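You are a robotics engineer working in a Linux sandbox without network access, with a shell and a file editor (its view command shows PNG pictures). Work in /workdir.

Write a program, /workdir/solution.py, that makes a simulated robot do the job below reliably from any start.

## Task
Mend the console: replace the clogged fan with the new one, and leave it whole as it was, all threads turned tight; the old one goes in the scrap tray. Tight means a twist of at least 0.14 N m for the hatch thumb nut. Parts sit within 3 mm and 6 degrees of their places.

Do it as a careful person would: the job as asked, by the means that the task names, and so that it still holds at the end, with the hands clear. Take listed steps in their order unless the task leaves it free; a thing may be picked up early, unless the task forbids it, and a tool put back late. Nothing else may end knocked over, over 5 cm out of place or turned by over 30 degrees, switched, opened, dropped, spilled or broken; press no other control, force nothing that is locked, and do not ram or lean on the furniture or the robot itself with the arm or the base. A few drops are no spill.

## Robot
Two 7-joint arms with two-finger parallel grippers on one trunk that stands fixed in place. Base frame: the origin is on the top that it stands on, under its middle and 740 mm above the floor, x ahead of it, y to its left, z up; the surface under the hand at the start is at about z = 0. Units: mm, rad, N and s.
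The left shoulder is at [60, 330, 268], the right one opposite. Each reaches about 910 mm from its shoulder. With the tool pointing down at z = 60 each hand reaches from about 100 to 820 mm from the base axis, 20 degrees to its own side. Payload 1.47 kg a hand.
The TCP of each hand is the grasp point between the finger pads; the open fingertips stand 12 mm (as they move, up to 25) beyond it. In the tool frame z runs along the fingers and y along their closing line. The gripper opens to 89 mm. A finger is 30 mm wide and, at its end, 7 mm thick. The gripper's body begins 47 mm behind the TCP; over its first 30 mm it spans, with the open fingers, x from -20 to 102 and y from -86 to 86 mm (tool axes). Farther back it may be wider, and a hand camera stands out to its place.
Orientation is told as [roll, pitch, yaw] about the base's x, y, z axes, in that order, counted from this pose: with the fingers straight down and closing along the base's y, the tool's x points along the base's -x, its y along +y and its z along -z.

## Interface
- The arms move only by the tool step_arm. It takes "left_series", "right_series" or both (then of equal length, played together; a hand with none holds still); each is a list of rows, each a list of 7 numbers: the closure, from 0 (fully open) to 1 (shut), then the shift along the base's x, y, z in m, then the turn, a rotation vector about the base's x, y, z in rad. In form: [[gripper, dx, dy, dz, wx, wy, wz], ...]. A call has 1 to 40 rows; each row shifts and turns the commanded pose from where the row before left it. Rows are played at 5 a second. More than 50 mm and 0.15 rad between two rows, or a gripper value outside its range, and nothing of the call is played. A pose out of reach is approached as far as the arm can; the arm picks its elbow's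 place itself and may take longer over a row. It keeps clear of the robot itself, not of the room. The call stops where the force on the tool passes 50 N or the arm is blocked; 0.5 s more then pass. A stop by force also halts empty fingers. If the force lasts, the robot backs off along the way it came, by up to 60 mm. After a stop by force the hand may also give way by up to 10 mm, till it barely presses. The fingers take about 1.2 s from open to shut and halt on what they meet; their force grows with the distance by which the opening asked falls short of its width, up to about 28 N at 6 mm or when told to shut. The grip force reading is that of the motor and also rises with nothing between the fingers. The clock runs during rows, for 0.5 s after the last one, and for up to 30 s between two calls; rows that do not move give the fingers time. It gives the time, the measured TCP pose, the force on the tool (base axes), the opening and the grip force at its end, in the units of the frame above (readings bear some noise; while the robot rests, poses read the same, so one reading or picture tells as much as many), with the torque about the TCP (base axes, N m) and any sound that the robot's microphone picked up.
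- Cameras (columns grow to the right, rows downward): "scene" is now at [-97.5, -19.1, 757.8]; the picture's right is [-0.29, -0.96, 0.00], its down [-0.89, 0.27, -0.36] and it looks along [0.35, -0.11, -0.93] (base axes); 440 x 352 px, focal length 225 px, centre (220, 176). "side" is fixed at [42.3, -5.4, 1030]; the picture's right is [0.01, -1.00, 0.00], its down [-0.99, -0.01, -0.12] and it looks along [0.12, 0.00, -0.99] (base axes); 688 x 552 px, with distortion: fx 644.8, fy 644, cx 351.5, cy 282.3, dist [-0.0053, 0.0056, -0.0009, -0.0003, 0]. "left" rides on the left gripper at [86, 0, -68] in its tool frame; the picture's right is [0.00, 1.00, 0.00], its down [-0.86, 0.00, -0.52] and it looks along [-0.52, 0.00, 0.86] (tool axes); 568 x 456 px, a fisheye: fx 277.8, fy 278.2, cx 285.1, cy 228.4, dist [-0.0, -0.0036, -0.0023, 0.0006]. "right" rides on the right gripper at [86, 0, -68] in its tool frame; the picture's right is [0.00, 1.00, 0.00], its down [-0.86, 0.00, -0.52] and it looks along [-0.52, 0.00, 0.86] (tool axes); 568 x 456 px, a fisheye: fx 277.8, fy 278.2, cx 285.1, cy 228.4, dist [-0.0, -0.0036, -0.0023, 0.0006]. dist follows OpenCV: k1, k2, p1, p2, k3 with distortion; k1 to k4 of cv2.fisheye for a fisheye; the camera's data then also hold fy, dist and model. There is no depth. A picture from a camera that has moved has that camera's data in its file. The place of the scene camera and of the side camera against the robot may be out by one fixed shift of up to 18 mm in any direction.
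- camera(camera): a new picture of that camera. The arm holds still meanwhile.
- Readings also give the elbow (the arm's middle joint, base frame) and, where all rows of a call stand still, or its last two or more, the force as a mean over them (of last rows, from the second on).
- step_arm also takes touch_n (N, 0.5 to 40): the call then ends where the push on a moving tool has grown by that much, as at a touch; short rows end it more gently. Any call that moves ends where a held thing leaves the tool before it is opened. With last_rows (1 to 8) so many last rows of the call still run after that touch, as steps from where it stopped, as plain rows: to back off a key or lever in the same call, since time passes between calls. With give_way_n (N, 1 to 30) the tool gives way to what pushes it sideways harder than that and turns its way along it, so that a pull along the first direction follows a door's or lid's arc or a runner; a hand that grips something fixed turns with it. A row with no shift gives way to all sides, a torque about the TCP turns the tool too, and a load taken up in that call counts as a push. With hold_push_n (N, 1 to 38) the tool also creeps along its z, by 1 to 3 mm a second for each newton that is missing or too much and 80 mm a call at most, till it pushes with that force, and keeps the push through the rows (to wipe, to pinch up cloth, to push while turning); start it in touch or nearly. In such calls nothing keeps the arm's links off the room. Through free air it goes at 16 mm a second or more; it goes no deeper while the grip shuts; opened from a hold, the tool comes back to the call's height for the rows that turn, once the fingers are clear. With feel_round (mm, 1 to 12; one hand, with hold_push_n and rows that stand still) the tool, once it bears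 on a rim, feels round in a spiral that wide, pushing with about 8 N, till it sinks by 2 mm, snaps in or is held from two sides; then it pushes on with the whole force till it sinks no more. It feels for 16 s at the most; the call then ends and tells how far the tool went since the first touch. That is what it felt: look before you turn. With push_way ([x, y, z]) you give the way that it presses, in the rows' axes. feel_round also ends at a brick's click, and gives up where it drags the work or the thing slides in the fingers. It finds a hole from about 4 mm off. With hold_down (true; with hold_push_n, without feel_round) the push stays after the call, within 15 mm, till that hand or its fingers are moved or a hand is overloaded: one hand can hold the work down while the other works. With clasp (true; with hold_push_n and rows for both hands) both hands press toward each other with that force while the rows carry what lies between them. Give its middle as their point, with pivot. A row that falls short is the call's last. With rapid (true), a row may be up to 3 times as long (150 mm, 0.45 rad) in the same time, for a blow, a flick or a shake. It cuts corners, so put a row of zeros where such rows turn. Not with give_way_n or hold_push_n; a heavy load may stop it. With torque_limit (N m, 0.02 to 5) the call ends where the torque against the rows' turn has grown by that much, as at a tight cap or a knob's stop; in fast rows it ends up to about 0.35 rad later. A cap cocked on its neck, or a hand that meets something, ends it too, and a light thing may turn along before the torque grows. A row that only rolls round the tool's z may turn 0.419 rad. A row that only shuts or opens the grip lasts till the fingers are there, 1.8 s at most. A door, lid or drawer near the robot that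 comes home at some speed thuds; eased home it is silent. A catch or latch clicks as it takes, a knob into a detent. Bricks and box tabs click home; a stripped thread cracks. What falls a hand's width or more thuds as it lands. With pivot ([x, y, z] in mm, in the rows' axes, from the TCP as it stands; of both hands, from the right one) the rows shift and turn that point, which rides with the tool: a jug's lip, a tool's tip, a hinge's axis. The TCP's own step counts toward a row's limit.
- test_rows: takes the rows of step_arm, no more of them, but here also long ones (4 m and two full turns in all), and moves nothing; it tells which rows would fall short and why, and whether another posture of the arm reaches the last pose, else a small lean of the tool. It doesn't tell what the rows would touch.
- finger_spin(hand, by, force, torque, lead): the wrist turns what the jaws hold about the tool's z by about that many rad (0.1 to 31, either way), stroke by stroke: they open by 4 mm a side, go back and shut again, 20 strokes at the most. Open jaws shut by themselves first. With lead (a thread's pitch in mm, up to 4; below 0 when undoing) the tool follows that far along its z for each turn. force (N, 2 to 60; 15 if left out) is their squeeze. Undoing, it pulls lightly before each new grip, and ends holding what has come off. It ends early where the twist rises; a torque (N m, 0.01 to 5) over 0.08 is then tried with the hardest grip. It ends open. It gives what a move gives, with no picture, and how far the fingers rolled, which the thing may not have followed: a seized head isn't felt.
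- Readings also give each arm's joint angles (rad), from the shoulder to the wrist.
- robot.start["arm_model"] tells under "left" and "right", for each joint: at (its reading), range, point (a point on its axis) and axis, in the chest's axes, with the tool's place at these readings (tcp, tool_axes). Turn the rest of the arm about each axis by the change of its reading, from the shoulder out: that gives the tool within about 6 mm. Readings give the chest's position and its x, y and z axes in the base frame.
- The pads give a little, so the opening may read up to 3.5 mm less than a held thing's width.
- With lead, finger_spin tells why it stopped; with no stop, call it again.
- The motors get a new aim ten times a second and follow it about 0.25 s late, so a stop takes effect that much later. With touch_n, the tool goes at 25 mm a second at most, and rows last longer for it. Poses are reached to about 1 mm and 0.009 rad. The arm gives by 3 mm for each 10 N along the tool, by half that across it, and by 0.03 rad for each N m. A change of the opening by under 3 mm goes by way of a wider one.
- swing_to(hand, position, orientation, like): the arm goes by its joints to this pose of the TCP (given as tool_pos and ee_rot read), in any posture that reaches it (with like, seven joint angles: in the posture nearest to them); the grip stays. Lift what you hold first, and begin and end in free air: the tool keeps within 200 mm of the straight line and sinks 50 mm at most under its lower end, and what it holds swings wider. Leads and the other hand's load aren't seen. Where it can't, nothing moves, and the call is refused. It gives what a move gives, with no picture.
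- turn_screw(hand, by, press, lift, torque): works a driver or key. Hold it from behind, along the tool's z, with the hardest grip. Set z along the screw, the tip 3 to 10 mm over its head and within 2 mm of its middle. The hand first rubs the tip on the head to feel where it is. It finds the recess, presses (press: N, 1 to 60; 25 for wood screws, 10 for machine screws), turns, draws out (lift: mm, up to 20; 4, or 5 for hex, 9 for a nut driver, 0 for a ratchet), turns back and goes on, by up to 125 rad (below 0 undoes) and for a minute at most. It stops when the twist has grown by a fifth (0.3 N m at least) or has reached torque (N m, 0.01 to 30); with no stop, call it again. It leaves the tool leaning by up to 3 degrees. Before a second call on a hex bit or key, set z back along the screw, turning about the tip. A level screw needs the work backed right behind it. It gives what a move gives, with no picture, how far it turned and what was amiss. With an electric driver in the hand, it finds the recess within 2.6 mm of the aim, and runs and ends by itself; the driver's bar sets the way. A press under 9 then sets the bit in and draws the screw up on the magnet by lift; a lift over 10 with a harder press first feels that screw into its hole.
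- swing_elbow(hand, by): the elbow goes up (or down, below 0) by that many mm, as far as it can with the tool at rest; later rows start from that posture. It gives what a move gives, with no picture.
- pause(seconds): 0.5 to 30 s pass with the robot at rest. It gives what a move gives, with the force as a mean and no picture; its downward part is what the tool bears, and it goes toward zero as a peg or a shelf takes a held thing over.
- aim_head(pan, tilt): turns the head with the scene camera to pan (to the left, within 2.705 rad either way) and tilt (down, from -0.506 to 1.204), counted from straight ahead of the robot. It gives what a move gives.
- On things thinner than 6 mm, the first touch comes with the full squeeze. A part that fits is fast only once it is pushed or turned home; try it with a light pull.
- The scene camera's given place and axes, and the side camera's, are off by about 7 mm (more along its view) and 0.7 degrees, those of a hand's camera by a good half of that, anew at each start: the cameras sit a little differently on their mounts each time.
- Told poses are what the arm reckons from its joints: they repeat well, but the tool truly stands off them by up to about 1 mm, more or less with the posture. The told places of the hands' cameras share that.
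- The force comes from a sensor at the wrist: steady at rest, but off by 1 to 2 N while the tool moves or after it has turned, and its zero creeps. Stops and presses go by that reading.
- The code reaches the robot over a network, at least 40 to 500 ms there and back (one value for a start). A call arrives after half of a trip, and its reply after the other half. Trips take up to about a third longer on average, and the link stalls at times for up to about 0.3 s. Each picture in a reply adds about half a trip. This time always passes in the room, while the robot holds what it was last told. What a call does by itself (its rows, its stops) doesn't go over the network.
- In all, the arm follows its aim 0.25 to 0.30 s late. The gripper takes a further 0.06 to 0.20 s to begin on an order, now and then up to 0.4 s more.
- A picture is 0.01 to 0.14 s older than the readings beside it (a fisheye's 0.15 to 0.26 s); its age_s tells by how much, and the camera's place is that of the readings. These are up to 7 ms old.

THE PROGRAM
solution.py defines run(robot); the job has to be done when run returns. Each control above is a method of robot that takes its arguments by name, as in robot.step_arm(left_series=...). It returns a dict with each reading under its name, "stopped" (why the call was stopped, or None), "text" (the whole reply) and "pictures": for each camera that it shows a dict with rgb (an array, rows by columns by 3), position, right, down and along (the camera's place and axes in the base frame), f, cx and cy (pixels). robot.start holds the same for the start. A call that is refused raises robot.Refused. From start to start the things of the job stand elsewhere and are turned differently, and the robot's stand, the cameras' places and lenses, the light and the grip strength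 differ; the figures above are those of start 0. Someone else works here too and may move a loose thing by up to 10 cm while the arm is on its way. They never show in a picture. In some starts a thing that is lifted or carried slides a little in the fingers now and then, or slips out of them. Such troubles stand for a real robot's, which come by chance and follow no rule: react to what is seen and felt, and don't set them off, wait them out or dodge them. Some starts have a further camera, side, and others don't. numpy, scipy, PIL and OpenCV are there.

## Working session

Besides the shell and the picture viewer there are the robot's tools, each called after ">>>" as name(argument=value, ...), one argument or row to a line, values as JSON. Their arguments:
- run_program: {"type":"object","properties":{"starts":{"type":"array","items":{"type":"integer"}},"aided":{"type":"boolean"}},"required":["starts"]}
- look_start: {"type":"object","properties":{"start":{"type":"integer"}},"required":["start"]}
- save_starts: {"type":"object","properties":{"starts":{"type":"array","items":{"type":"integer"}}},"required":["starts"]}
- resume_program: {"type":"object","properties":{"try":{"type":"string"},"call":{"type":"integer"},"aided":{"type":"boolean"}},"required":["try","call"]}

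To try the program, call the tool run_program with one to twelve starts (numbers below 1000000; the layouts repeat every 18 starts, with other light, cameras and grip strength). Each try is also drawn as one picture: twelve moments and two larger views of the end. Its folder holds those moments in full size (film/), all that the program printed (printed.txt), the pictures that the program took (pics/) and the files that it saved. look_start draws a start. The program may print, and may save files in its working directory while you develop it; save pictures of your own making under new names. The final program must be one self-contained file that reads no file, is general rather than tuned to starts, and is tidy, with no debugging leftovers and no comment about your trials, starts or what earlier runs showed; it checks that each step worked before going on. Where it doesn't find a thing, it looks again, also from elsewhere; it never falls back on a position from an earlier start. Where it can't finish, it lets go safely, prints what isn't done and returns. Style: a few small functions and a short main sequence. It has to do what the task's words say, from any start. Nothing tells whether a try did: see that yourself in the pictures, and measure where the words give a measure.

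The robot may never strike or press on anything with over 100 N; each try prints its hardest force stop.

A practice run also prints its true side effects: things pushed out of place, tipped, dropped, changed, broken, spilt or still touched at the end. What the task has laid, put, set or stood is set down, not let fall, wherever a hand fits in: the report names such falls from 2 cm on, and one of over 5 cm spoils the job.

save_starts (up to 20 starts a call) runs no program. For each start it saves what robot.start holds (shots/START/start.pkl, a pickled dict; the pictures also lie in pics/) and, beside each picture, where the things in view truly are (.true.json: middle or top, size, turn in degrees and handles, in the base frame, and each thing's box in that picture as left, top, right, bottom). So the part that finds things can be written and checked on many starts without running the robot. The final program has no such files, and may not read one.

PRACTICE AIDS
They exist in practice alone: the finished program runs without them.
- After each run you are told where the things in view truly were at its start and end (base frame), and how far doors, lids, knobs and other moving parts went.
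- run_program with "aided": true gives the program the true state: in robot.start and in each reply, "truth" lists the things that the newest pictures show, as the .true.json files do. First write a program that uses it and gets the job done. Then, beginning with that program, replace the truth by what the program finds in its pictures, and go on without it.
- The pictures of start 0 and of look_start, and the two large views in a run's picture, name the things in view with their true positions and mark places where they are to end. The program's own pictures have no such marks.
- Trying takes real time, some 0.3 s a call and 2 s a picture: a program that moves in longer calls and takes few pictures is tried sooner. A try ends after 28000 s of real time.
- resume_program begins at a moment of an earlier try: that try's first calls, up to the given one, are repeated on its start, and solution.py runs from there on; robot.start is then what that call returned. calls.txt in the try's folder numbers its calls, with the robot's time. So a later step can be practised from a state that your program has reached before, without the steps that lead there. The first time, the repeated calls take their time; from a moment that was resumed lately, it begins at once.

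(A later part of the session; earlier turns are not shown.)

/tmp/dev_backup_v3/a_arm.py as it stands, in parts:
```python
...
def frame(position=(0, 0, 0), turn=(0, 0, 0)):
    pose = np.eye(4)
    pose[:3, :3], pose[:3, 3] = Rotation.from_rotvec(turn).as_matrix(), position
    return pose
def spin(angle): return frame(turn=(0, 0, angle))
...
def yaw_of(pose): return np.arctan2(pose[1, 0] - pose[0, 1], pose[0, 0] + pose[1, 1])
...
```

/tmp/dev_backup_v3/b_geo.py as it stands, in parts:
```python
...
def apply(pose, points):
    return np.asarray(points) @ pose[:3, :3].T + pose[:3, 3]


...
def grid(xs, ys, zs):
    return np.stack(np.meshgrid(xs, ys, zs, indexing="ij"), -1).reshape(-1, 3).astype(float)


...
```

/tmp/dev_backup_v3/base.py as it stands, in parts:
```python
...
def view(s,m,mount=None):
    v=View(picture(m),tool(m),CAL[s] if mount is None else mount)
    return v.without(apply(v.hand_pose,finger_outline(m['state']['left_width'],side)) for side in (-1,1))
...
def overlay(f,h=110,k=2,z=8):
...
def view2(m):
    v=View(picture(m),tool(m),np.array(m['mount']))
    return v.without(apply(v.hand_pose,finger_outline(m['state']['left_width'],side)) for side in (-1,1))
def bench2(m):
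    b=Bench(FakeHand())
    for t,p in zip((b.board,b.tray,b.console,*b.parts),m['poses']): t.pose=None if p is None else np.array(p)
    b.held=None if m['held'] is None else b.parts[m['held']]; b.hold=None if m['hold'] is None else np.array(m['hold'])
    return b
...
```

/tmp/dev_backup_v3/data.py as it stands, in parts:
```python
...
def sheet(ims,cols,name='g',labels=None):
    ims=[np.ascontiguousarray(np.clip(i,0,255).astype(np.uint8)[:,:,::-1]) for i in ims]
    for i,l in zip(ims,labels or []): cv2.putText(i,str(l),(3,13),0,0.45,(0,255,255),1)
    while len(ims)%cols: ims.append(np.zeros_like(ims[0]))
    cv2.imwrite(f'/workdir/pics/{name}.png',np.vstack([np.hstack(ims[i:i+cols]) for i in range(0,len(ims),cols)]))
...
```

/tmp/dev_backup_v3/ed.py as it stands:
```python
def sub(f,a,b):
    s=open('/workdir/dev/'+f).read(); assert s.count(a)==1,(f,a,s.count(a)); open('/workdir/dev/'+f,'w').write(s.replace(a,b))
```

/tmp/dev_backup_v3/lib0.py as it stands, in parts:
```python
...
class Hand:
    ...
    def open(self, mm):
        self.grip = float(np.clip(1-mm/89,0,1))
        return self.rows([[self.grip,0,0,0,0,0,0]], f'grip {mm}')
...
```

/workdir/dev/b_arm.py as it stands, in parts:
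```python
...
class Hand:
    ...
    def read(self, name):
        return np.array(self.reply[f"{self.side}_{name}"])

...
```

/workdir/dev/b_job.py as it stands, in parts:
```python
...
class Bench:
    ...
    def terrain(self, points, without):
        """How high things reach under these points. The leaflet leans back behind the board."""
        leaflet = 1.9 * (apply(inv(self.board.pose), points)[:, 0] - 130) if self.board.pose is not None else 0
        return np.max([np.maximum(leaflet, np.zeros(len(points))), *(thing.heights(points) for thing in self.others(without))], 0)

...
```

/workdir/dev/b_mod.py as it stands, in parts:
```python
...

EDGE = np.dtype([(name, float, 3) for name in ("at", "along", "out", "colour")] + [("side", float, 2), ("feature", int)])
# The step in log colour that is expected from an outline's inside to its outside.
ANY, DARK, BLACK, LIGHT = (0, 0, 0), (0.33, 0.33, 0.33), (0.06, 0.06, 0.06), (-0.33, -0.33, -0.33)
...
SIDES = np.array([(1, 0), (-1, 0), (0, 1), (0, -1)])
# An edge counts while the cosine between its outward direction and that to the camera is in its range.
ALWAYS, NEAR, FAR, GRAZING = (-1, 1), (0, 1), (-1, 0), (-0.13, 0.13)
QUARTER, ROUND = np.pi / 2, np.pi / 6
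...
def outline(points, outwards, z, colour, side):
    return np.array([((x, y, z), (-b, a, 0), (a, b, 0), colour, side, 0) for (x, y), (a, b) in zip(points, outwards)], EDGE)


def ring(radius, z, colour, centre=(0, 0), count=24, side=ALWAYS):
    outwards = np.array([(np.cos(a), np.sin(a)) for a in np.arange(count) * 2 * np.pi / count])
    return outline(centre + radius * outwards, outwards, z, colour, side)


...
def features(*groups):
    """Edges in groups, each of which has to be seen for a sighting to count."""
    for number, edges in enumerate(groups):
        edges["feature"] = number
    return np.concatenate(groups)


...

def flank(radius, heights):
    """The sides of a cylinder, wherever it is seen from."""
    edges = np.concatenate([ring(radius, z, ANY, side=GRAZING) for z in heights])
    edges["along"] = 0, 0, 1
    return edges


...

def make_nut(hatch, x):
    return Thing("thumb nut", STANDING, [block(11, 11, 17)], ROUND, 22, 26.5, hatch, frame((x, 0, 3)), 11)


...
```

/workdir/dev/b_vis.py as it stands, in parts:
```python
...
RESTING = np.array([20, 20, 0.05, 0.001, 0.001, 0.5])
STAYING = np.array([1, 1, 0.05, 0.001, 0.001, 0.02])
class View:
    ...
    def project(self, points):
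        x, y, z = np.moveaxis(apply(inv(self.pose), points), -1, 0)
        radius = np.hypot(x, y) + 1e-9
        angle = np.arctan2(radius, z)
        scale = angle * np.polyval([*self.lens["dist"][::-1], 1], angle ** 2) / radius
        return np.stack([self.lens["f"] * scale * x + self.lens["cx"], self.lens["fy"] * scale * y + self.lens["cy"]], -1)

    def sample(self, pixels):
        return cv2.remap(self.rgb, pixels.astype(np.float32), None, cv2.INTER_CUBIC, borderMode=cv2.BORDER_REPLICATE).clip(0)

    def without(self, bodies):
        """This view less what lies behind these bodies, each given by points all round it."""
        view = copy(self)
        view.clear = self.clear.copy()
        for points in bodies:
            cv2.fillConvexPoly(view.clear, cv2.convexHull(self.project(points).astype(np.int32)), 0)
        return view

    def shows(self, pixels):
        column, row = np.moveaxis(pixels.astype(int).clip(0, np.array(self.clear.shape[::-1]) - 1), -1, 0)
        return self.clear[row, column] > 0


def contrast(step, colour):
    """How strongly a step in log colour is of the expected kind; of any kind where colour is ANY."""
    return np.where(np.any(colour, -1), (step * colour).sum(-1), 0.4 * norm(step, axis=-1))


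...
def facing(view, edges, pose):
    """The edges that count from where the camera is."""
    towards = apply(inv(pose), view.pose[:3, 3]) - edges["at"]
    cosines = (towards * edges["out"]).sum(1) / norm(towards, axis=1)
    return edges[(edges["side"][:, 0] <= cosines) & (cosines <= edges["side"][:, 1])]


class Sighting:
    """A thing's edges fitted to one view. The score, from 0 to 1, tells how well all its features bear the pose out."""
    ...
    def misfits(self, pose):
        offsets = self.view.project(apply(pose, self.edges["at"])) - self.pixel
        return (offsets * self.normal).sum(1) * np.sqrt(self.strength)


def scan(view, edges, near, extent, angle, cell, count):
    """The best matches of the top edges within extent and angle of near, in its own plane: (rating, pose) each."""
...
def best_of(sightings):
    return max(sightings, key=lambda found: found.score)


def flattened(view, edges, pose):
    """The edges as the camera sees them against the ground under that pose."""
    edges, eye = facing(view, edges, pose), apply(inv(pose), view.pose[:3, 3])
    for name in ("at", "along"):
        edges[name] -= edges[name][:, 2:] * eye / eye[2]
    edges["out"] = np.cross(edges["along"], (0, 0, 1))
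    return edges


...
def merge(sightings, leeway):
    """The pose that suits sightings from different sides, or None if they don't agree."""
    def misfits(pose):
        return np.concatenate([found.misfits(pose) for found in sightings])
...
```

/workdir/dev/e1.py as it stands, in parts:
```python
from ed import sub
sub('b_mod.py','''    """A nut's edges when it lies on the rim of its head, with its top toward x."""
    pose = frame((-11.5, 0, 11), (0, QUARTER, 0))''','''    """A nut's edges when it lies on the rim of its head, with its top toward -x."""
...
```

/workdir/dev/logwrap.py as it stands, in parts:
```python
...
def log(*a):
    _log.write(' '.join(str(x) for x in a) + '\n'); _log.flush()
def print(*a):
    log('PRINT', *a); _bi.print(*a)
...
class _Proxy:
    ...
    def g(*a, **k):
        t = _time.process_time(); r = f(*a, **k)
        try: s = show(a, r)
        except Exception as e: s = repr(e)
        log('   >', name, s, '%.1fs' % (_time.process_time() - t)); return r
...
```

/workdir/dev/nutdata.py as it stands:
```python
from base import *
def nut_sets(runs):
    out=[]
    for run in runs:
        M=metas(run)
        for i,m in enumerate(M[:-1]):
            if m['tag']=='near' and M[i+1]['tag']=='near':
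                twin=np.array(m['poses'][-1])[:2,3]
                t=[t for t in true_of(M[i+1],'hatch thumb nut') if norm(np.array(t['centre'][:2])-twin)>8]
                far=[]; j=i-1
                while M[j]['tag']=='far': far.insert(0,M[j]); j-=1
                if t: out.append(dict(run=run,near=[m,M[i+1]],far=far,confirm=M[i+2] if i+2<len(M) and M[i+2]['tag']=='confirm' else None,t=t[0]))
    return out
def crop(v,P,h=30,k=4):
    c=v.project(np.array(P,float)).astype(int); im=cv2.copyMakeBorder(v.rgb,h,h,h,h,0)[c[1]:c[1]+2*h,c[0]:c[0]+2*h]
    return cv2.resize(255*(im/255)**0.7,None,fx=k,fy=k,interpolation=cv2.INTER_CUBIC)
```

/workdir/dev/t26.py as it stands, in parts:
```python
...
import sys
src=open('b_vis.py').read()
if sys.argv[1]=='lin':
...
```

View /workdir/pics/g.png

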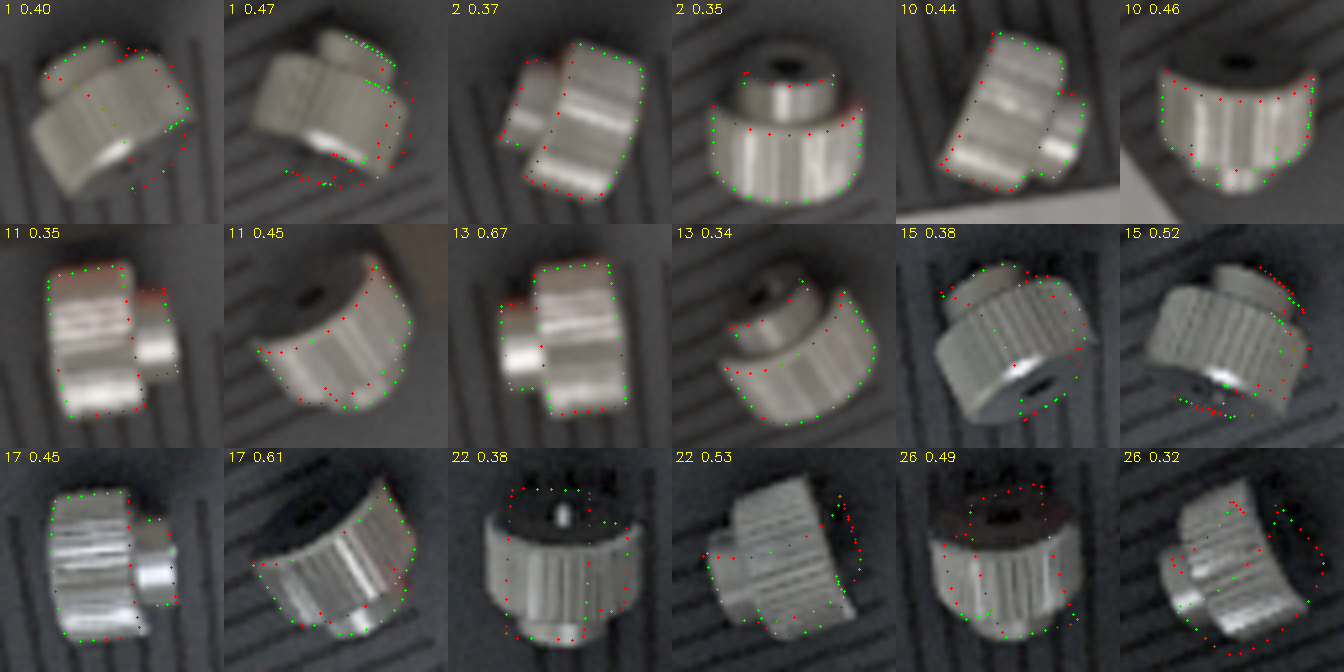

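```bash
cd /workdir/dev; cat > e2.py <<'EOF'
from ed import sub
import re
sub('b_mod.py','''for name in ("at", "along", "out", "colour")] + [("side", float, 2), ("feature", int)])''','''for name in ("at", "along", "out", "face", "colour")] + [("side", float, 2), ("feature", int)])''')
sub('b_mod.py','''# An edge counts while the cosine between its outward direction and that to the camera is in its range.''','''# An edge counts while the cosine between the normal of its face and the way to the camera is in its range.''')
sub('b_mod.py','''((x, y, z), (-b, a, 0), (a, b, 0), colour, side, 0)''','''((x, y, z), (-b, a, 0), (a, b, 0), (a, b, 0), colour, side, 0)''')
s=open('b_mod.py').read()
a=s.index('def flank('); b=s.index('def make_nut(')
s=s[:a]+'''def altered(edges, **fields):
    for name, value in fields.items():
        edges[name] = value
    return edges


def barrel(radius, low, high):
    """The side of a cylinder, wherever it is seen from: its upper rim, its lower rim and its flanks."""
    flanks = [ring(radius, z, LIGHT, side=GRAZING) for z in np.arange(low + 1.5, high - 1, 2)]
    rims = [altered(ring(radius - 0.3, z, LIGHT, side=(0.1, 1)), out=(0, 0, way)) for z, way in ((high, 1), (low, -1))]
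    return *rims, altered(np.concatenate(flanks), along=(0, 0, 1))


def lying(tilt):
    """The edges of a nut that lies with its top tilted toward -x."""
    edges = features(*barrel(10.9, 5.5, 16.5), np.concatenate(barrel(6.6, 0, 5.5)[1:]))
    turn = frame(turn=(0, -tilt, 0))
    altered(edges, **{name: apply(turn, edges[name]) for name in ("along", "out", "face")})
    return altered(edges, at=apply(turn, edges["at"] - (0, 0, 8.5)) + (7, 0, 11))


STANDING = features(ring(2.8, 17, BLACK, count=12), ring(10.05, 17, ANY))
UPSIDE_DOWN = features(ring(2.8, 17, BLACK, count=12), ring(10.5, 11.5, ANY))
LEANING, ON_ITS_SIDE = lying(0.82), lying(QUARTER)


'''+s[b:]
open('b_mod.py','w').write(s)
sub('b_vis.py','''(towards * edges["out"]).sum(1)''','''(towards * edges["face"]).sum(1)''')
sub('b_vis.py','''    for name in ("at", "along"):
        edges[name] -= edges[name][:, 2:] * eye / eye[2]
    edges["out"] = np.cross(edges["along"], (0, 0, 1))
    return edges''','''    for name in ("at", "along", "out"):
        edges[name] -= edges[name][:, 2:] * eye / eye[2]
    across = np.cross(edges["along"], (0, 0, 1))
    return altered(edges, out=across * np.sign((across * edges["out"]).sum(1, keepdims=True)))''')
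EOF
python3 e2.py
cat > t58.py <<'EOF'
from nutdata import *
import sys
D=nut_sets(['027_start67','027_start61'])
def anyof(e): e=e.copy(); e['colour'][e['colour'][:,0]<0]=0; return e
col=sys.argv[1]
if col=='any': LEANING,ON_ITS_SIDE=anyof(LEANING),anyof(ON_ITS_SIDE)
A=[('S',STANDING,[0]),('U',UPSIDE_DOWN,[0]),('L',LEANING,np.arange(24)*np.pi/12),('O',ON_ITS_SIDE,np.arange(24)*np.pi/12)]
ims=[];lab=[]
for i,d in enumerate(D):
    t=d['t']; z=min((6,74,77),key=lambda z:abs(t['centre'][2]-10-z)); g=frame((*t['centre'][:2],z)); line=f"{i:2d} t{t.get('tilt',0):3d} z{z:2d} y{t['yaw']:5.0f}"
    for m in d['near']:
        v=view2(m); out=[]
        for n,e,ys in A:
            c=[]
            for y in ys:
                f=flattened(v,e,g@spin(y)); c+=[(r/len(f),p) for r,p in scan(v,f,g@spin(y),12,0,1,1)]
            c.sort(key=lambda x:-x[0])
            out.append((n,c[0][0],best_of(Sighting(v,e,p,RESTING) for r,p in c[:3])))
        n,r,f=max(out,key=lambda o:o[2].score)
        line+=' | '+' '.join(f'{n}{r:.2f}/{f.score:.2f}' for n,r,f in out)+f' {n} {np.degrees(yaw_of(f.pose)):4.0f}'
        ims.append(overlay(f,28,3,11)); lab.append(f'{i} {n} {f.score:.2f}')
    print(line)
sheet(ims,8,labels=lab,name='g' if col=='light' else 'h')
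EOF
python3 t58.py light > /tmp/a.txt & python3 t58.py any > /tmp/b.txt; wait; cat /tmp/a.txt; echo; cat /tmp/b.txt
```

```text
 0 t  0 z74 y   88 | S0.58/0.91 U0.56/0.25 L0.54/0.44 O0.39/0.42 S    0 | S0.62/0.88 U0.55/0.26 L0.56/0.47 O0.41/0.26 S   -0
 1 t 47 z74 y  -27 | S0.29/0.16 U0.31/0.14 L0.37/0.61 O0.30/0.47 L  -57 | S0.30/0.19 U0.31/0.21 L0.32/0.58 O0.28/0.50 L  -59
 2 t 90 z74 y   59 | S0.37/0.29 U0.35/0.21 L0.41/0.54 O0.48/0.71 O  -31 | S0.37/0.41 U0.35/0.25 L0.45/0.36 O0.46/0.71 O  149
 3 t  0 z74 y -164 | S0.61/0.91 U0.56/0.25 L0.53/0.45 O0.40/0.32 S    0 | S0.65/0.96 U0.58/0.27 L0.57/0.48 O0.40/0.30 S   -0
 4 t 47 z77 y   57 | S0.24/0.14 U0.22/0.17 L0.32/0.30 O0.23/0.27 L  154 | S0.25/0.17 U0.22/0.18 L0.29/0.42 O0.25/0.31 L  -78
 5 t 90 z77 y  -32 | S0.28/0.33 U0.22/0.27 L0.36/0.36 O0.27/0.65 O -121 | S0.33/0.18 U0.29/0.17 L0.36/0.37 O0.27/0.42 O -118
 6 t 47 z 6 y  -91 | S0.35/0.50 U0.36/0.27 L0.30/0.38 O0.19/0.31 S    0 | S0.38/0.59 U0.35/0.27 L0.40/0.55 O0.22/0.31 S    0
 7 t 90 z77 y   26 | S0.31/0.16 U0.29/0.30 L0.37/0.43 O0.28/0.60 O  114 | S0.28/0.24 U0.26/0.24 L0.29/0.38 O0.29/0.60 O  114
 8 t  0 z74 y    3 | S0.50/0.74 U0.52/0.24 L0.53/0.50 O0.43/0.35 S    1 | S0.66/0.97 U0.59/0.27 L0.54/0.47 O0.40/0.31 S    0
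 9 t 90 z 6 y    3 | S0.40/0.43 U0.28/0.21 L0.24/0.30 O0.24/0.28 S    4 | S0.25/0.23 U0.26/0.26 L0.21/0.43 O0.30/0.54 O  -93
10 t 90 z74 y   56 | S0.33/0.24 U0.34/0.24 L0.35/0.35 O0.42/0.71 O  145 | S0.39/0.17 U0.40/0.29 L0.45/0.53 O0.43/0.65 O  145
11 t 90 z74 y  -91 | S0.36/0.19 U0.39/0.22 L0.42/0.51 O0.39/0.68 O  179 | S0.38/0.17 U0.37/0.20 L0.36/0.31 O0.42/0.62 O -177
12 t  0 z74 y  -41 | S0.59/0.91 U0.59/0.25 L0.55/0.46 O0.40/0.31 S    0 | S0.64/0.93 U0.57/0.27 L0.56/0.51 O0.41/0.29 S    0
13 t 90 z74 y  -91 | S0.38/0.30 U0.38/0.21 L0.39/0.44 O0.44/0.71 O    0 | S0.30/0.19 U0.36/0.19 L0.38/0.35 O0.47/0.49 O -178
14 t  0 z74 y   92 | S0.59/0.89 U0.56/0.32 L0.54/0.51 O0.44/0.46 S   -3 | S0.70/0.97 U0.63/0.27 L0.55/0.44 O0.40/0.27 S   -1
15 t 47 z74 y   19 | S0.29/0.25 U0.31/0.37 L0.34/0.72 O0.36/0.60 L  -56 | S0.30/0.24 U0.29/0.39 L0.45/0.75 O0.30/0.59 L  -55
16 t180 z74 y  109 | S0.55/0.45 U0.60/0.93 L0.48/0.45 O0.45/0.35 U   -3 | S0.65/0.67 U0.79/0.95 L0.53/0.48 O0.46/0.42 U    0
17 t 90 z74 y   92 | S0.34/0.49 U0.36/0.30 L0.43/0.63 O0.48/0.75 O -178 | S0.40/0.32 U0.41/0.40 L0.36/0.42 O0.34/0.63 O -179
18 t 90 z77 y -105 | S0.27/0.28 U0.25/0.26 L0.28/0.41 O0.28/0.44 O  165 | S0.35/0.47 U0.29/0.41 L0.30/0.36 O0.34/0.50 O  147
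19 t180 z74 y  -15 | S0.53/0.51 U0.64/0.95 L0.50/0.44 O0.46/0.44 U    0 | S0.61/0.67 U0.76/0.95 L0.54/0.52 O0.46/0.47 U    0
20 t180 z 6 y    6 | S0.60/0.52 U0.72/0.89 L0.42/0.42 O0.40/0.34 U   -1 | S0.65/0.54 U0.74/0.97 L0.51/0.47 O0.39/0.42 U   -0
21 t180 z77 y   63 | S0.43/0.55 U0.49/0.87 L0.41/0.45 O0.37/0.45 U   -4 | S0.53/0.55 U0.64/0.95 L0.46/0.42 O0.38/0.42 U    0
22 t 90 z74 y   -3 | S0.28/0.29 U0.27/0.20 L0.38/0.54 O0.44/0.71 O   88 | S0.32/0.32 U0.31/0.30 L0.35/0.40 O0.49/0.79 O   87
23 t 90 z 6 y  169 | S0.30/0.54 U0.26/0.48 L0.17/0.42 O0.24/0.53 S   -3 | S0.25/0.23 U0.26/0.34 L0.24/0.42 O0.32/0.65 O -100
24 t168 z74 y -132 | S0.42/0.74 U0.47/0.75 L0.31/0.38 O0.15/0.47 U   -0 | S0.45/0.64 U0.52/0.69 L0.41/0.38 O0.18/0.39 U    6
25 t180 z77 y -129 | S0.50/0.67 U0.45/0.90 L0.39/0.50 O0.26/0.36 U   -0 | S0.52/0.53 U0.59/0.93 L0.47/0.37 O0.38/0.50 U   -3
26 t 90 z74 y -178 | S0.34/0.28 U0.41/0.50 L0.33/0.51 O0.44/0.71 O   93 | S0.35/0.28 U0.37/0.37 L0.36/0.39 O0.48/0.59 O   95
27 t  0 z74 y  163 | S0.73/0.97 U0.59/0.27 L0.52/0.48 O0.41/0.24 S   -2 | S0.60/0.85 U0.59/0.36 L0.53/0.54 O0.38/0.31 S   -0

 0 t  0 z74 y   88 | S0.58/0.91 U0.56/0.25 L0.58/0.51 O0.50/0.39 S    0 | S0.62/0.88 U0.55/0.26 L0.60/0.52 O0.48/0.39 S   -0
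 1 t 47 z74 y  -27 | S0.29/0.16 U0.31/0.14 L0.47/0.65 O0.38/0.50 L  -57 | S0.30/0.19 U0.31/0.21 L0.49/0.61 O0.40/0.62 O -147
 2 t 90 z74 y   59 | S0.37/0.29 U0.35/0.21 L0.48/0.44 O0.48/0.71 O  -31 | S0.37/0.41 U0.35/0.25 L0.51/0.62 O0.44/0.71 O  148
 3 t  0 z74 y -164 | S0.61/0.91 U0.56/0.25 L0.58/0.44 O0.45/0.34 S    0 | S0.65/0.96 U0.58/0.27 L0.61/0.56 O0.48/0.35 S   -0
 4 t 47 z77 y   57 | S0.24/0.14 U0.22/0.17 L0.38/0.41 O0.32/0.33 L  131 | S0.25/0.17 U0.22/0.18 L0.36/0.41 O0.37/0.39 L  176
 5 t 90 z77 y  -32 | S0.28/0.33 U0.22/0.27 L0.38/0.39 O0.36/0.62 O -121 | S0.33/0.18 U0.29/0.17 L0.44/0.55 O0.36/0.50 L -160
 6 t 47 z 6 y  -91 | S0.35/0.50 U0.36/0.27 L0.42/0.54 O0.36/0.50 L  128 | S0.38/0.59 U0.35/0.27 L0.42/0.50 O0.32/0.44 S    0
 7 t 90 z77 y   26 | S0.31/0.16 U0.29/0.30 L0.44/0.58 O0.33/0.43 L  106 | S0.28/0.24 U0.26/0.24 L0.40/0.50 O0.37/0.40 L -105
 8 t  0 z74 y    3 | S0.50/0.74 U0.52/0.24 L0.58/0.50 O0.45/0.40 S    1 | S0.66/0.97 U0.59/0.27 L0.59/0.55 O0.47/0.45 S    0
 9 t 90 z 6 y    3 | S0.40/0.43 U0.28/0.21 L0.46/0.39 O0.43/0.46 O    5 | S0.25/0.23 U0.26/0.26 L0.38/0.46 O0.34/0.59 O  -93
10 t 90 z74 y   56 | S0.33/0.24 U0.34/0.24 L0.46/0.42 O0.45/0.71 O  146 | S0.39/0.17 U0.40/0.29 L0.50/0.66 O0.47/0.71 O  144
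11 t 90 z74 y  -91 | S0.36/0.19 U0.39/0.22 L0.52/0.60 O0.47/0.70 O  178 | S0.38/0.17 U0.37/0.20 L0.44/0.49 O0.46/0.68 O -177
12 t  0 z74 y  -41 | S0.59/0.91 U0.59/0.25 L0.60/0.50 O0.48/0.42 S    0 | S0.64/0.93 U0.57/0.27 L0.60/0.54 O0.49/0.50 S    0
13 t 90 z74 y  -91 | S0.38/0.30 U0.38/0.21 L0.49/0.46 O0.50/0.73 O    1 | S0.30/0.19 U0.36/0.19 L0.50/0.49 O0.48/0.68 O -176
14 t  0 z74 y   92 | S0.59/0.89 U0.56/0.32 L0.59/0.60 O0.49/0.51 S   -3 | S0.70/0.97 U0.63/0.27 L0.58/0.54 O0.47/0.47 S   -1
15 t 47 z74 y   19 | S0.29/0.25 U0.31/0.37 L0.46/0.73 O0.42/0.63 L  -59 | S0.30/0.24 U0.29/0.39 L0.50/0.77 O0.37/0.61 L  -54
16 t180 z74 y  109 | S0.55/0.45 U0.60/0.93 L0.56/0.51 O0.45/0.53 U   -3 | S0.65/0.67 U0.79/0.95 L0.60/0.50 O0.49/0.56 U    0
17 t 90 z74 y   92 | S0.34/0.49 U0.36/0.30 L0.52/0.56 O0.47/0.75 O   -1 | S0.40/0.32 U0.41/0.40 L0.48/0.64 O0.43/0.72 O  179
18 t 90 z77 y -105 | S0.27/0.28 U0.25/0.26 L0.41/0.55 O0.35/0.57 O  117 | S0.35/0.47 U0.29/0.41 L0.38/0.52 O0.41/0.69 O  -15
19 t180 z74 y  -15 | S0.53/0.51 U0.64/0.95 L0.56/0.54 O0.49/0.54 U    0 | S0.61/0.67 U0.76/0.95 L0.61/0.57 O0.50/0.52 U    0
20 t180 z 6 y    6 | S0.60/0.52 U0.72/0.89 L0.53/0.40 O0.43/0.56 U   -1 | S0.65/0.54 U0.74/0.97 L0.57/0.59 O0.42/0.53 U   -0
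21 t180 z77 y   63 | S0.43/0.55 U0.49/0.87 L0.48/0.44 O0.41/0.54 U   -4 | S0.53/0.55 U0.64/0.95 L0.53/0.43 O0.41/0.53 U    0
22 t 90 z74 y   -3 | S0.28/0.29 U0.27/0.20 L0.43/0.57 O0.48/0.74 O   85 | S0.32/0.32 U0.31/0.30 L0.45/0.52 O0.48/0.80 O  -91
23 t 90 z 6 y  169 | S0.30/0.54 U0.26/0.48 L0.41/0.54 O0.35/0.55 O   85 | S0.25/0.23 U0.26/0.34 L0.40/0.56 O0.41/0.82 O -101
24 t168 z74 y -132 | S0.42/0.74 U0.47/0.75 L0.47/0.62 O0.42/0.67 U   -0 | S0.45/0.64 U0.52/0.69 L0.47/0.45 O0.36/0.55 U    6
25 t180 z77 y -129 | S0.50/0.67 U0.45/0.90 L0.47/0.55 O0.37/0.51 U   -0 | S0.52/0.53 U0.59/0.93 L0.55/0.50 O0.44/0.58 U   -3
26 t 90 z74 y -178 | S0.34/0.28 U0.41/0.50 L0.46/0.55 O0.50/0.70 O   98 | S0.35/0.28 U0.37/0.37 L0.48/0.63 O0.50/0.76 O   94
27 t  0 z74 y  163 | S0.73/0.97 U0.59/0.27 L0.60/0.46 O0.49/0.47 S   -2 | S0.60/0.85 U0.59/0.36 L0.58/0.49 O0.49/0.54 S   -0
```

View /workdir/pics/g.png

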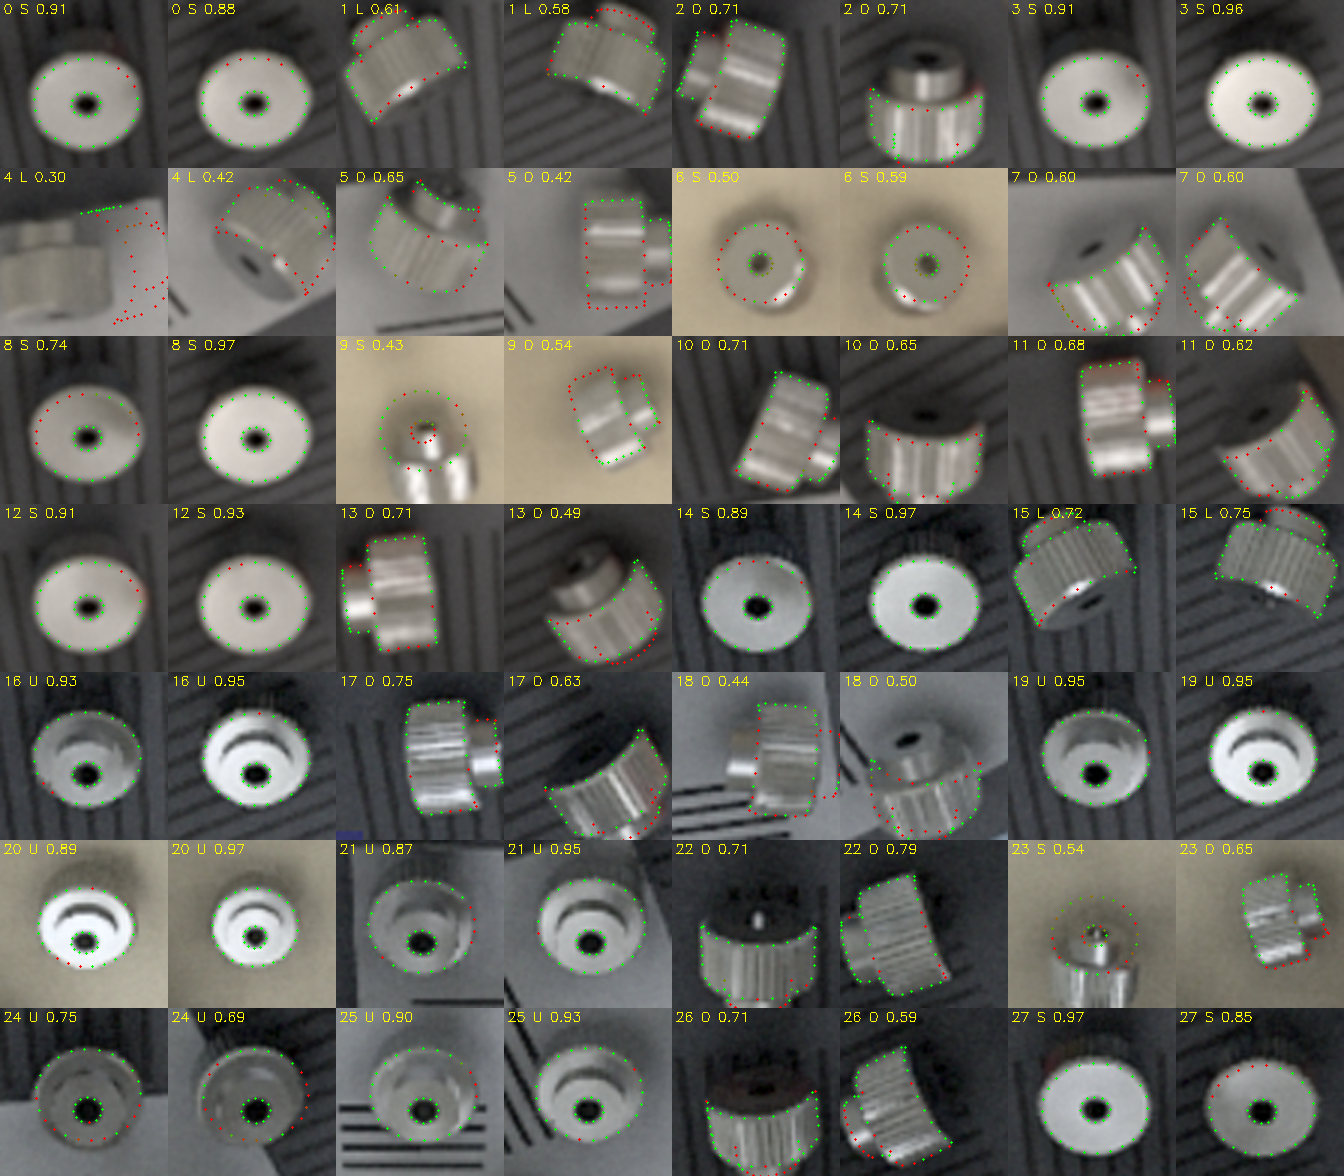

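```bash
cd /workdir/dev; cat > t59.py <<'EOF'
from nutdata import *
import sys
D=nut_sets(['027_start67','027_start61'])
class Plane:
    def __init__(self, view, pose, extent, rim, cell):
        self.cell,self.rim,self.span=cell,int(rim/cell)+1,2*int(extent/cell)+1
        axis=(np.arange(self.span+2*self.rim)-self.span//2-self.rim)*cell
        pixels=view.project(apply(pose,grid(axis,axis,[0]))).reshape(len(axis),-1,2)
        image=cv2.GaussianBlur(np.log(view.sample(pixels)+16),(0,0),BLUR)
        self.dx,self.dy=np.gradient(image,axis=(0,1))*view.shows(pixels)[...,None]; self.axis=axis[self.rim:-self.rim]; self.c={}
    def response(self,colour,sector):
        if (colour,sector) not in self.c:
            cos,sin=np.cos(sector*np.pi/12),np.sin(sector*np.pi/12)
            across,along=(contrast(slope,np.array(colour)) for slope in (cos*self.dx+sin*self.dy,cos*self.dy-sin*self.dx))
            self.c[colour,sector]=((across-np.abs(along)*PEN)/(np.abs(across)+np.abs(along)+SOFT)).astype(np.float32)
        return self.c[colour,sector]
    def rate(self,edges):
        cells=np.rint(edges['at'][:,:2]/self.cell).astype(int).clip(-self.rim,self.rim)+self.rim
        sectors=np.rint(np.arctan2(edges['out'][:,1],edges['out'][:,0])*12/np.pi).astype(int)%24
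        return sum(self.response(tuple(c),s)[i:i+self.span,j:j+self.span] for (i,j),s,c in zip(cells.tolist(),sectors.tolist(),edges['colour'].tolist()))/len(edges)
BLUR,PEN,SOFT=0.9,0.5,0.03
def lying2(tilt,col,ends):
    up,low,fl=barrel(10.9,5.5,16.5); _,cl,cf=barrel(6.6,0,5.5)
    cl['face']=cl['face']*0.77-(0,0,0.64); cl['side']=NEAR
    G=[up,low,fl,np.r_[cl,cf]]
    for g in G: g['colour']=col
    if ends: G.append(np.concatenate([altered(ring(2.8,z,DARK,count=8,side=(0.35,1)),face=(0,0,w)) for z,w in ((17,1),(0,-1))]))
    if ends>1: G.append(altered(ring(10.3,17,ANY,side=(0.7,1)),face=(0,0,1)))
    edges=features(*G); turn=frame(turn=(0,-tilt,0))
    altered(edges,**{n:apply(turn,edges[n]) for n in ('along','out','face')})
    return altered(edges,at=apply(turn,edges['at']-(0,0,8.5))+(7,0,11))
def run(col,ends):
    A=[('S',STANDING,0),('U',UPSIDE_DOWN,0)]+[(n,e,y) for n,e in (('L',lying2(.82,col,ends)),('O',lying2(QUARTER,col,ends))) for y in np.arange(24)*np.pi/12]
    for i,d in enumerate(D):
        t=d['t']
        if not 20<t.get('tilt',0)<160: continue
        b=bench2(d['near'][1]); nut=b.nuts[0]; V=[view2(m).without([b.nuts[1].hull]) for m in d['near']]; t0=time.time(); C=[]
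        for dx,dy in product((-60,0,60),repeat=2):
            c=np.array(t['centre'][:2])+(dx+13,dy-9); ax=np.arange(-30,31); T=b.terrain(grid(ax+c[0],ax+c[1],[0]),nut).round()
            for z,cnt in zip(*np.unique(T,return_counts=True)):
                if cnt<200: continue
                g=frame((*c,z)); P=[Plane(v,g,30,45,1) for v in V]; M=[]
                for n,e,y in A:
                    r=0
                    for v,p in zip(V,P):
                        f=flattened(v,e,g@spin(y)); f['at'],f['out']=apply(spin(y),f['at']),apply(spin(y),f['out']); r=r+p.rate(f)/2
                    r=np.where(T.reshape(61,61)==z,r,-1); k=np.unravel_index(r.argmax(),r.shape)
                    M.append((r[k],n,e,g@frame((ax[k[0]],ax[k[1]],0),(0,0,y))))
                for kind in 'SULO': C+=sorted([m for m in M if m[1]==kind],key=lambda m:-m[0])[:2]
        R=[]
        for kind in 'SULO':
          for r,n,e,p in sorted([m for m in C if m[1]==kind],key=lambda m:-m[0])[:5]:
            F=[Sighting(v,e,p,RESTING/4) for v in V]
            if not all(f.score for f in F): continue
            q=merge(F,RESTING)
            sc=np.mean([Sighting(v,e,q,STAYING/10).score for v in V]) if q is not None else 0
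            R.append((sc,r,n,p,norm(apply(p,(7*(n in 'LO'),0,0))[:2]-t['centre'][:2])))
        fmt=lambda x:'-' if x is None else f'{x[2]} s{x[0]:.2f} r{x[1]:.2f} y{np.degrees(yaw_of(x[3])):4.0f} e{x[4]:.0f}'
        tr=[x for x in R if x[4]<8]; fa=[x for x in R if x[4]>18]
        print(f"{i:2d} t{t['tilt']} z{t['centre'][2]:.0f} TRUE",fmt(max(tr,key=lambda x:x[0],default=None)),'|',fmt(max(tr,key=lambda x:x[1],default=None)),'  FALSE',fmt(max(fa,key=lambda x:x[0],default=None)),'|',fmt(max(fa,key=lambda x:x[1],default=None)),'%.0fs'%(time.time()-t0),flush=True)
if __name__=='__main__': run(dict(light=LIGHT,any=ANY)[sys.argv[1]],int(sys.argv[2]))
EOF
export OMP_NUM_THREADS=1 OPENBLAS_NUM_THREADS=1; python3 t59.py light 2 > /tmp/a.txt & python3 t59.py any 2 > /tmp/b.txt; wait; cat /tmp/a.txt; echo; cat /tmp/b.txt
```

```text
 1 t47 z85 TRUE L s0.55 r0.30 y -60 e2 | L s0.55 r0.30 y -60 e2   FALSE O s0.21 r0.20 y -75 e61 | O s0.19 r0.23 y -90 e79 8s
 2 t90 z85 TRUE O s0.75 r0.38 y -30 e2 | O s0.75 r0.38 y -30 e2   FALSE O s0.26 r0.28 y -90 e99 | O s0.26 r0.28 y -90 e99 8s
 4 t47 z88 TRUE S s0.14 r0.19 y   0 e7 | S s0.14 r0.19 y   0 e7   FALSE O s0.30 r0.14 y   0 e65 | U s0.07 r0.27 y   0 e70 9s
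 5 t90 z88 TRUE O s0.45 r0.25 y-120 e2 | O s0.45 r0.25 y-120 e2   FALSE S s0.25 r0.16 y   0 e34 | S s0.12 r0.27 y   0 e74 10s
 6 t47 z17 TRUE S s0.53 r0.35 y   0 e5 | S s0.53 r0.35 y   0 e5   FALSE O s0.23 r0.19 y  60 e54 | L s0.17 r0.26 y 150 e62 8s
 7 t90 z88 TRUE S s0.19 r0.29 y   0 e3 | S s0.19 r0.29 y   0 e3   FALSE U s0.35 r0.17 y   0 e61 | S s0.09 r0.21 y   0 e94 8s
 9 t90 z17 TRUE O s0.41 r0.13 y -90 e1 | U s0.24 r0.26 y   0 e4   FALSE L s0.19 r0.14 y -90 e83 | S s0.15 r0.20 y   0 e103 6s
10 t90 z85 TRUE O s0.74 r0.40 y 150 e3 | O s0.74 r0.40 y 150 e3   FALSE U s0.21 r0.21 y   0 e73 | O s0.00 r0.24 y -90 e89 9s
11 t90 z85 TRUE O s0.64 r0.35 y 180 e2 | S s0.22 r0.36 y   0 e2   FALSE O s0.25 r0.28 y -90 e57 | O s0.25 r0.28 y -90 e57 9s
13 t90 z85 TRUE O s0.60 r0.37 y   0 e2 | O s0.60 r0.37 y   0 e2   FALSE L s0.26 r0.16 y-105 e70 | O s0.20 r0.26 y -90 e72 9s
15 t47 z85 TRUE L s0.75 r0.26 y -45 e1 | U s0.00 r0.27 y   0 e2   FALSE U s0.30 r0.19 y   0 e30 | O s0.00 r0.26 y -90 e81 7s
17 t90 z85 TRUE O s0.65 r0.33 y 180 e1 | O s0.65 r0.33 y 180 e1   FALSE O s0.28 r0.25 y -90 e77 | O s0.28 r0.25 y -90 e77 7s
18 t90 z88 TRUE O s0.48 r0.13 y -15 e2 | U s0.19 r0.23 y   0 e7   FALSE S s0.30 r0.17 y   0 e40 | S s0.00 r0.29 y   0 e85 8s
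22 t90 z85 TRUE O s0.67 r0.39 y  90 e2 | O s0.67 r0.39 y  90 e2   FALSE L s0.29 r0.18 y -90 e44 | O s0.00 r0.21 y -90 e89 7s
23 t90 z17 TRUE O s0.61 r0.24 y-105 e1 | O s0.61 r0.24 y-105 e1   FALSE L s0.39 r0.19 y -90 e82 | S s0.25 r0.23 y   0 e63 7s
26 t90 z85 TRUE O s0.66 r0.41 y  90 e4 | O s0.66 r0.41 y  90 e4   FALSE U s0.33 r0.19 y   0 e60 | O s0.29 r0.24 y -90 e75 6s

 1 t47 z85 TRUE L s0.59 r0.40 y -60 e2 | L s0.59 r0.40 y -60 e2   FALSE O s0.44 r0.30 y 165 e28 | O s0.00 r0.32 y 105 e106 7s
 2 t90 z85 TRUE O s0.74 r0.39 y -30 e2 | O s0.74 r0.39 y -30 e2   FALSE O s0.42 r0.31 y 105 e104 | O s0.40 r0.32 y 180 e28 6s
 4 t47 z88 TRUE O s0.22 r0.32 y   0 e7 | O s0.22 r0.32 y   0 e7   FALSE L s0.45 r0.30 y-105 e83 | L s0.44 r0.39 y -90 e38 7s
 5 t90 z88 TRUE O s0.55 r0.31 y-120 e2 | O s0.55 r0.31 y-120 e2   FALSE L s0.55 r0.34 y -90 e59 | L s0.55 r0.34 y -90 e59 7s
 6 t47 z17 TRUE L s0.66 r0.39 y 120 e1 | L s0.66 r0.39 y 120 e1   FALSE O s0.32 r0.30 y  90 e45 | L s0.00 r0.32 y -90 e70 7s
 7 t90 z88 TRUE L s0.33 r0.31 y -30 e5 | L s0.33 r0.31 y -30 e5   FALSE L s0.54 r0.33 y -75 e43 | O s0.00 r0.37 y  90 e62 6s
 9 t90 z17 TRUE L s0.34 r0.30 y  75 e6 | O s0.34 r0.36 y 180 e5   FALSE O s0.42 r0.28 y  90 e77 | O s0.42 r0.28 y  90 e77 5s
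10 t90 z85 TRUE O s0.51 r0.37 y -30 e4 | O s0.35 r0.42 y 150 e3   FALSE O s0.32 r0.32 y  15 e51 | O s0.32 r0.32 y  15 e51 7s
11 t90 z85 TRUE O s0.61 r0.40 y 180 e2 | O s0.61 r0.40 y 180 e2   FALSE O s0.38 r0.34 y 165 e97 | O s0.38 r0.34 y 165 e97 8s
13 t90 z85 TRUE O s0.59 r0.39 y   0 e2 | O s0.40 r0.39 y 180 e7   FALSE O s0.45 r0.33 y 180 e24 | O s0.00 r0.36 y 165 e118 7s
15 t47 z85 TRUE L s0.75 r0.35 y -45 e1 | L s0.75 r0.35 y -45 e1   FALSE O s0.48 r0.32 y   0 e21 | O s0.00 r0.32 y 180 e22 6s
17 t90 z85 TRUE O s0.79 r0.40 y 180 e1 | O s0.71 r0.42 y   0 e4   FALSE O s0.46 r0.31 y  15 e26 | O s0.39 r0.33 y 180 e27 6s
18 t90 z88 TRUE U s0.19 r0.23 y   0 e7 | U s0.19 r0.23 y   0 e7   FALSE L s0.56 r0.42 y -90 e26 | L s0.56 r0.42 y -90 e26 7s
22 t90 z85 TRUE O s0.72 r0.38 y  90 e3 | O s0.70 r0.39 y -90 e4   FALSE O s0.55 r0.31 y 180 e21 | O s0.52 r0.34 y   0 e21 6s
23 t90 z17 TRUE O s0.76 r0.33 y-105 e1 | O s0.43 r0.34 y 165 e5   FALSE L s0.61 r0.31 y -90 e80 | L s0.46 r0.32 y 150 e69 6s
26 t90 z85 TRUE L s0.56 r0.36 y   0 e2 | O s0.00 r0.43 y  90 e4   FALSE L s0.55 r0.33 y 135 e86 | L s0.55 r0.33 y 135 e86 5s
```

```bash
cd /workdir/dev; cat > t60.py <<'EOF'
from t59 import *
import t59
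HEAD={1:-58,2:-31,4:-60,5:-122,6:125,7:116,9:-87,10:146,11:179,13:-1,15:-55,17:-178,18:-15,22:87,23:-101,26:92}
def lying3(tilt,rim,flk,col,top=True,bias=0):
    up,low,fl=barrel(10.9-bias,5.5+bias,16.5-bias); _,cl,cf=barrel(6.6-bias,bias,5.5)
    cl['face']=cl['face']*0.77-(0,0,0.64); cl['side']=NEAR
    up['colour']=low['colour']=rim; fl['colour']=flk; cl['colour']=cf['colour']=col
    G=[up,low,fl,np.r_[cl,cf]]
    G.append(np.concatenate([altered(ring(2.6,z,DARK,count=8,side=(0.35,1)),face=(0,0,w)) for z,w in ((17,1),(0,-1))]))
    if top: G.append(altered(ring(10.3,17,ANY,side=(0.7,1)),face=(0,0,1)))
    edges=features(*G); turn=frame(turn=(0,-tilt,0))
    altered(edges,**{n:apply(turn,edges[n]) for n in ('along','out','face')})
    return altered(edges,at=apply(turn,edges['at']-(0,0,8.5))+(7,0,11))
if __name__=='__main__':
  ims=[];lab=[]
  for i,y0 in HEAD.items():
    d=D[i]; t=d['t']; z=t['centre'][2]-11; V=[view2(m) for m in d['near']]; line=f"{i:2d} t{t['tilt']} z{z:.0f}"
    for k,(a,b,c) in enumerate(((LIGHT,LIGHT,LIGHT),(LIGHT,ANY,ANY),(ANY,ANY,ANY))):
        e=lying3(np.radians(t['tilt']),a,b,c); best=(0,None,None)
        for dy in (-10,0,10) if t['tilt']==47 else (0,):
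            g=frame((*t['centre'][:2],z),(0,0,np.radians(y0+dy)))@frame((-7,0,0))
            q=merge([Sighting(v,e,g,RESTING/10) for v in V],RESTING/4); q=g if q is None else q
            F=[Sighting(v,e,q,STAYING/10) for v in V]; s=np.mean([f.score for f in F])
            if s>best[0]: best=(s,F,q)
        s,F,q=best; r=np.mean([Plane(v,q,1,45,1).rate(flattened(v,e,q)).max() for v in V])
        line+=f' | s{s:.2f} r{r:.2f}'
        if k==0:
            line+=f' y{np.degrees(yaw_of(q)):.0f} '+' '.join('['+' '.join('%.1f'%x for x in np.bincount(f.edges['feature'],f.strength*(abs(f.misfits(f.pose))<.8))/np.maximum(1,np.bincount(f.edges['feature'])))+']' for f in F)
            for f in F: ims.append(overlay(f,32,3.2,11)); lab.append(f'{i} {f.score:.2f}')
    print(line)
  sheet(ims,6,labels=lab)
EOF
python3 t60.py
```

```text
 1 t47 z74 | s0.57 r0.36 y-56 [0.5 1.0 1.0 0.1] [0.5 1.0 0.8 0.3] | s0.59 r0.34 | s0.64 r0.45
 2 t90 z74 | s0.75 r0.40 y-31 [0.9 0.6 0.5 0.8] [1.0 0.7 0.9 0.7 0.9] | s0.74 r0.41 | s0.74 r0.41
 4 t47 z77 | s0.39 r0.19 y-76 [0.3 0.3 0.1 0.5] [0.2 0.5 0.3 0.8] | s0.41 r0.25 | s0.44 r0.30
 5 t90 z77 | s0.45 r0.27 y-120 [0.5 0.6 0.6 0.5 0.4] [0.2 0.5 0.2 0.4] | s0.55 r0.31 | s0.54 r0.32
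 6 t47 z6 | s0.29 r0.24 y126 [0.0 0.0 0.4 0.4 1.0 0.6] [0.0 0.0 0.4 0.1 1.0 0.6] | s0.35 r0.30 | s0.69 r0.37
 7 t90 z77 | s0.65 r0.29 y115 [0.8 0.5 0.6 0.7 1.0] [0.8 0.8 0.7 0.3] | s0.70 r0.33 | s0.70 r0.33
 9 t90 z6 | s0.37 r0.19 y-87 [0.3 0.5 0.0 0.4 0.5] [0.2 0.8 0.3 0.4] | s0.50 r0.28 | s0.53 r0.32
10 t90 z74 | s0.73 r0.39 y145 [0.7 0.6 0.7 0.8] [0.5 0.8 0.9 0.8 1.0] | s0.74 r0.42 | s0.74 r0.44
11 t90 z74 | s0.62 r0.38 y-180 [0.9 0.5 0.5 0.8] [0.1 0.7 0.7 0.8 1.0] | s0.60 r0.42 | s0.61 r0.45
13 t90 z74 | s0.60 r0.41 y-0 [0.9 0.8 0.5 0.9] [0.8 0.0 1.0 0.7 0.4] | s0.60 r0.41 | s0.67 r0.43
15 t47 z74 | s0.74 r0.42 y-54 [0.7 1.0 1.0 0.3] [0.7 1.0 1.0 0.5] | s0.76 r0.41 | s0.76 r0.48
17 t90 z74 | s0.65 r0.33 y-178 [1.0 0.7 0.7 0.6] [0.1 0.5 1.0 0.6 1.0] | s0.68 r0.40 | s0.78 r0.39
18 t90 z77 | s0.55 r0.16 y-15 [0.6 0.5 0.7 0.3] [1.0 0.6 0.4 0.3 1.0] | s0.65 r0.28 | s0.66 r0.32
22 t90 z74 | s0.64 r0.34 y88 [0.3 0.6 0.9 0.8 0.1] [1.0 0.7 1.0 0.6] | s0.65 r0.36 | s0.69 r0.37
23 t90 z6 | s0.60 r0.26 y-99 [0.5 0.7 0.5 0.6 0.6] [0.9 0.6 0.5 0.6] | s0.71 r0.33 | s0.79 r0.34
26 t90 z74 | s0.62 r0.41 y93 [0.6 0.9 1.0 0.2 0.9] [0.9 0.7 0.7 0.3] | s0.66 r0.43 | s0.69 r0.45
```

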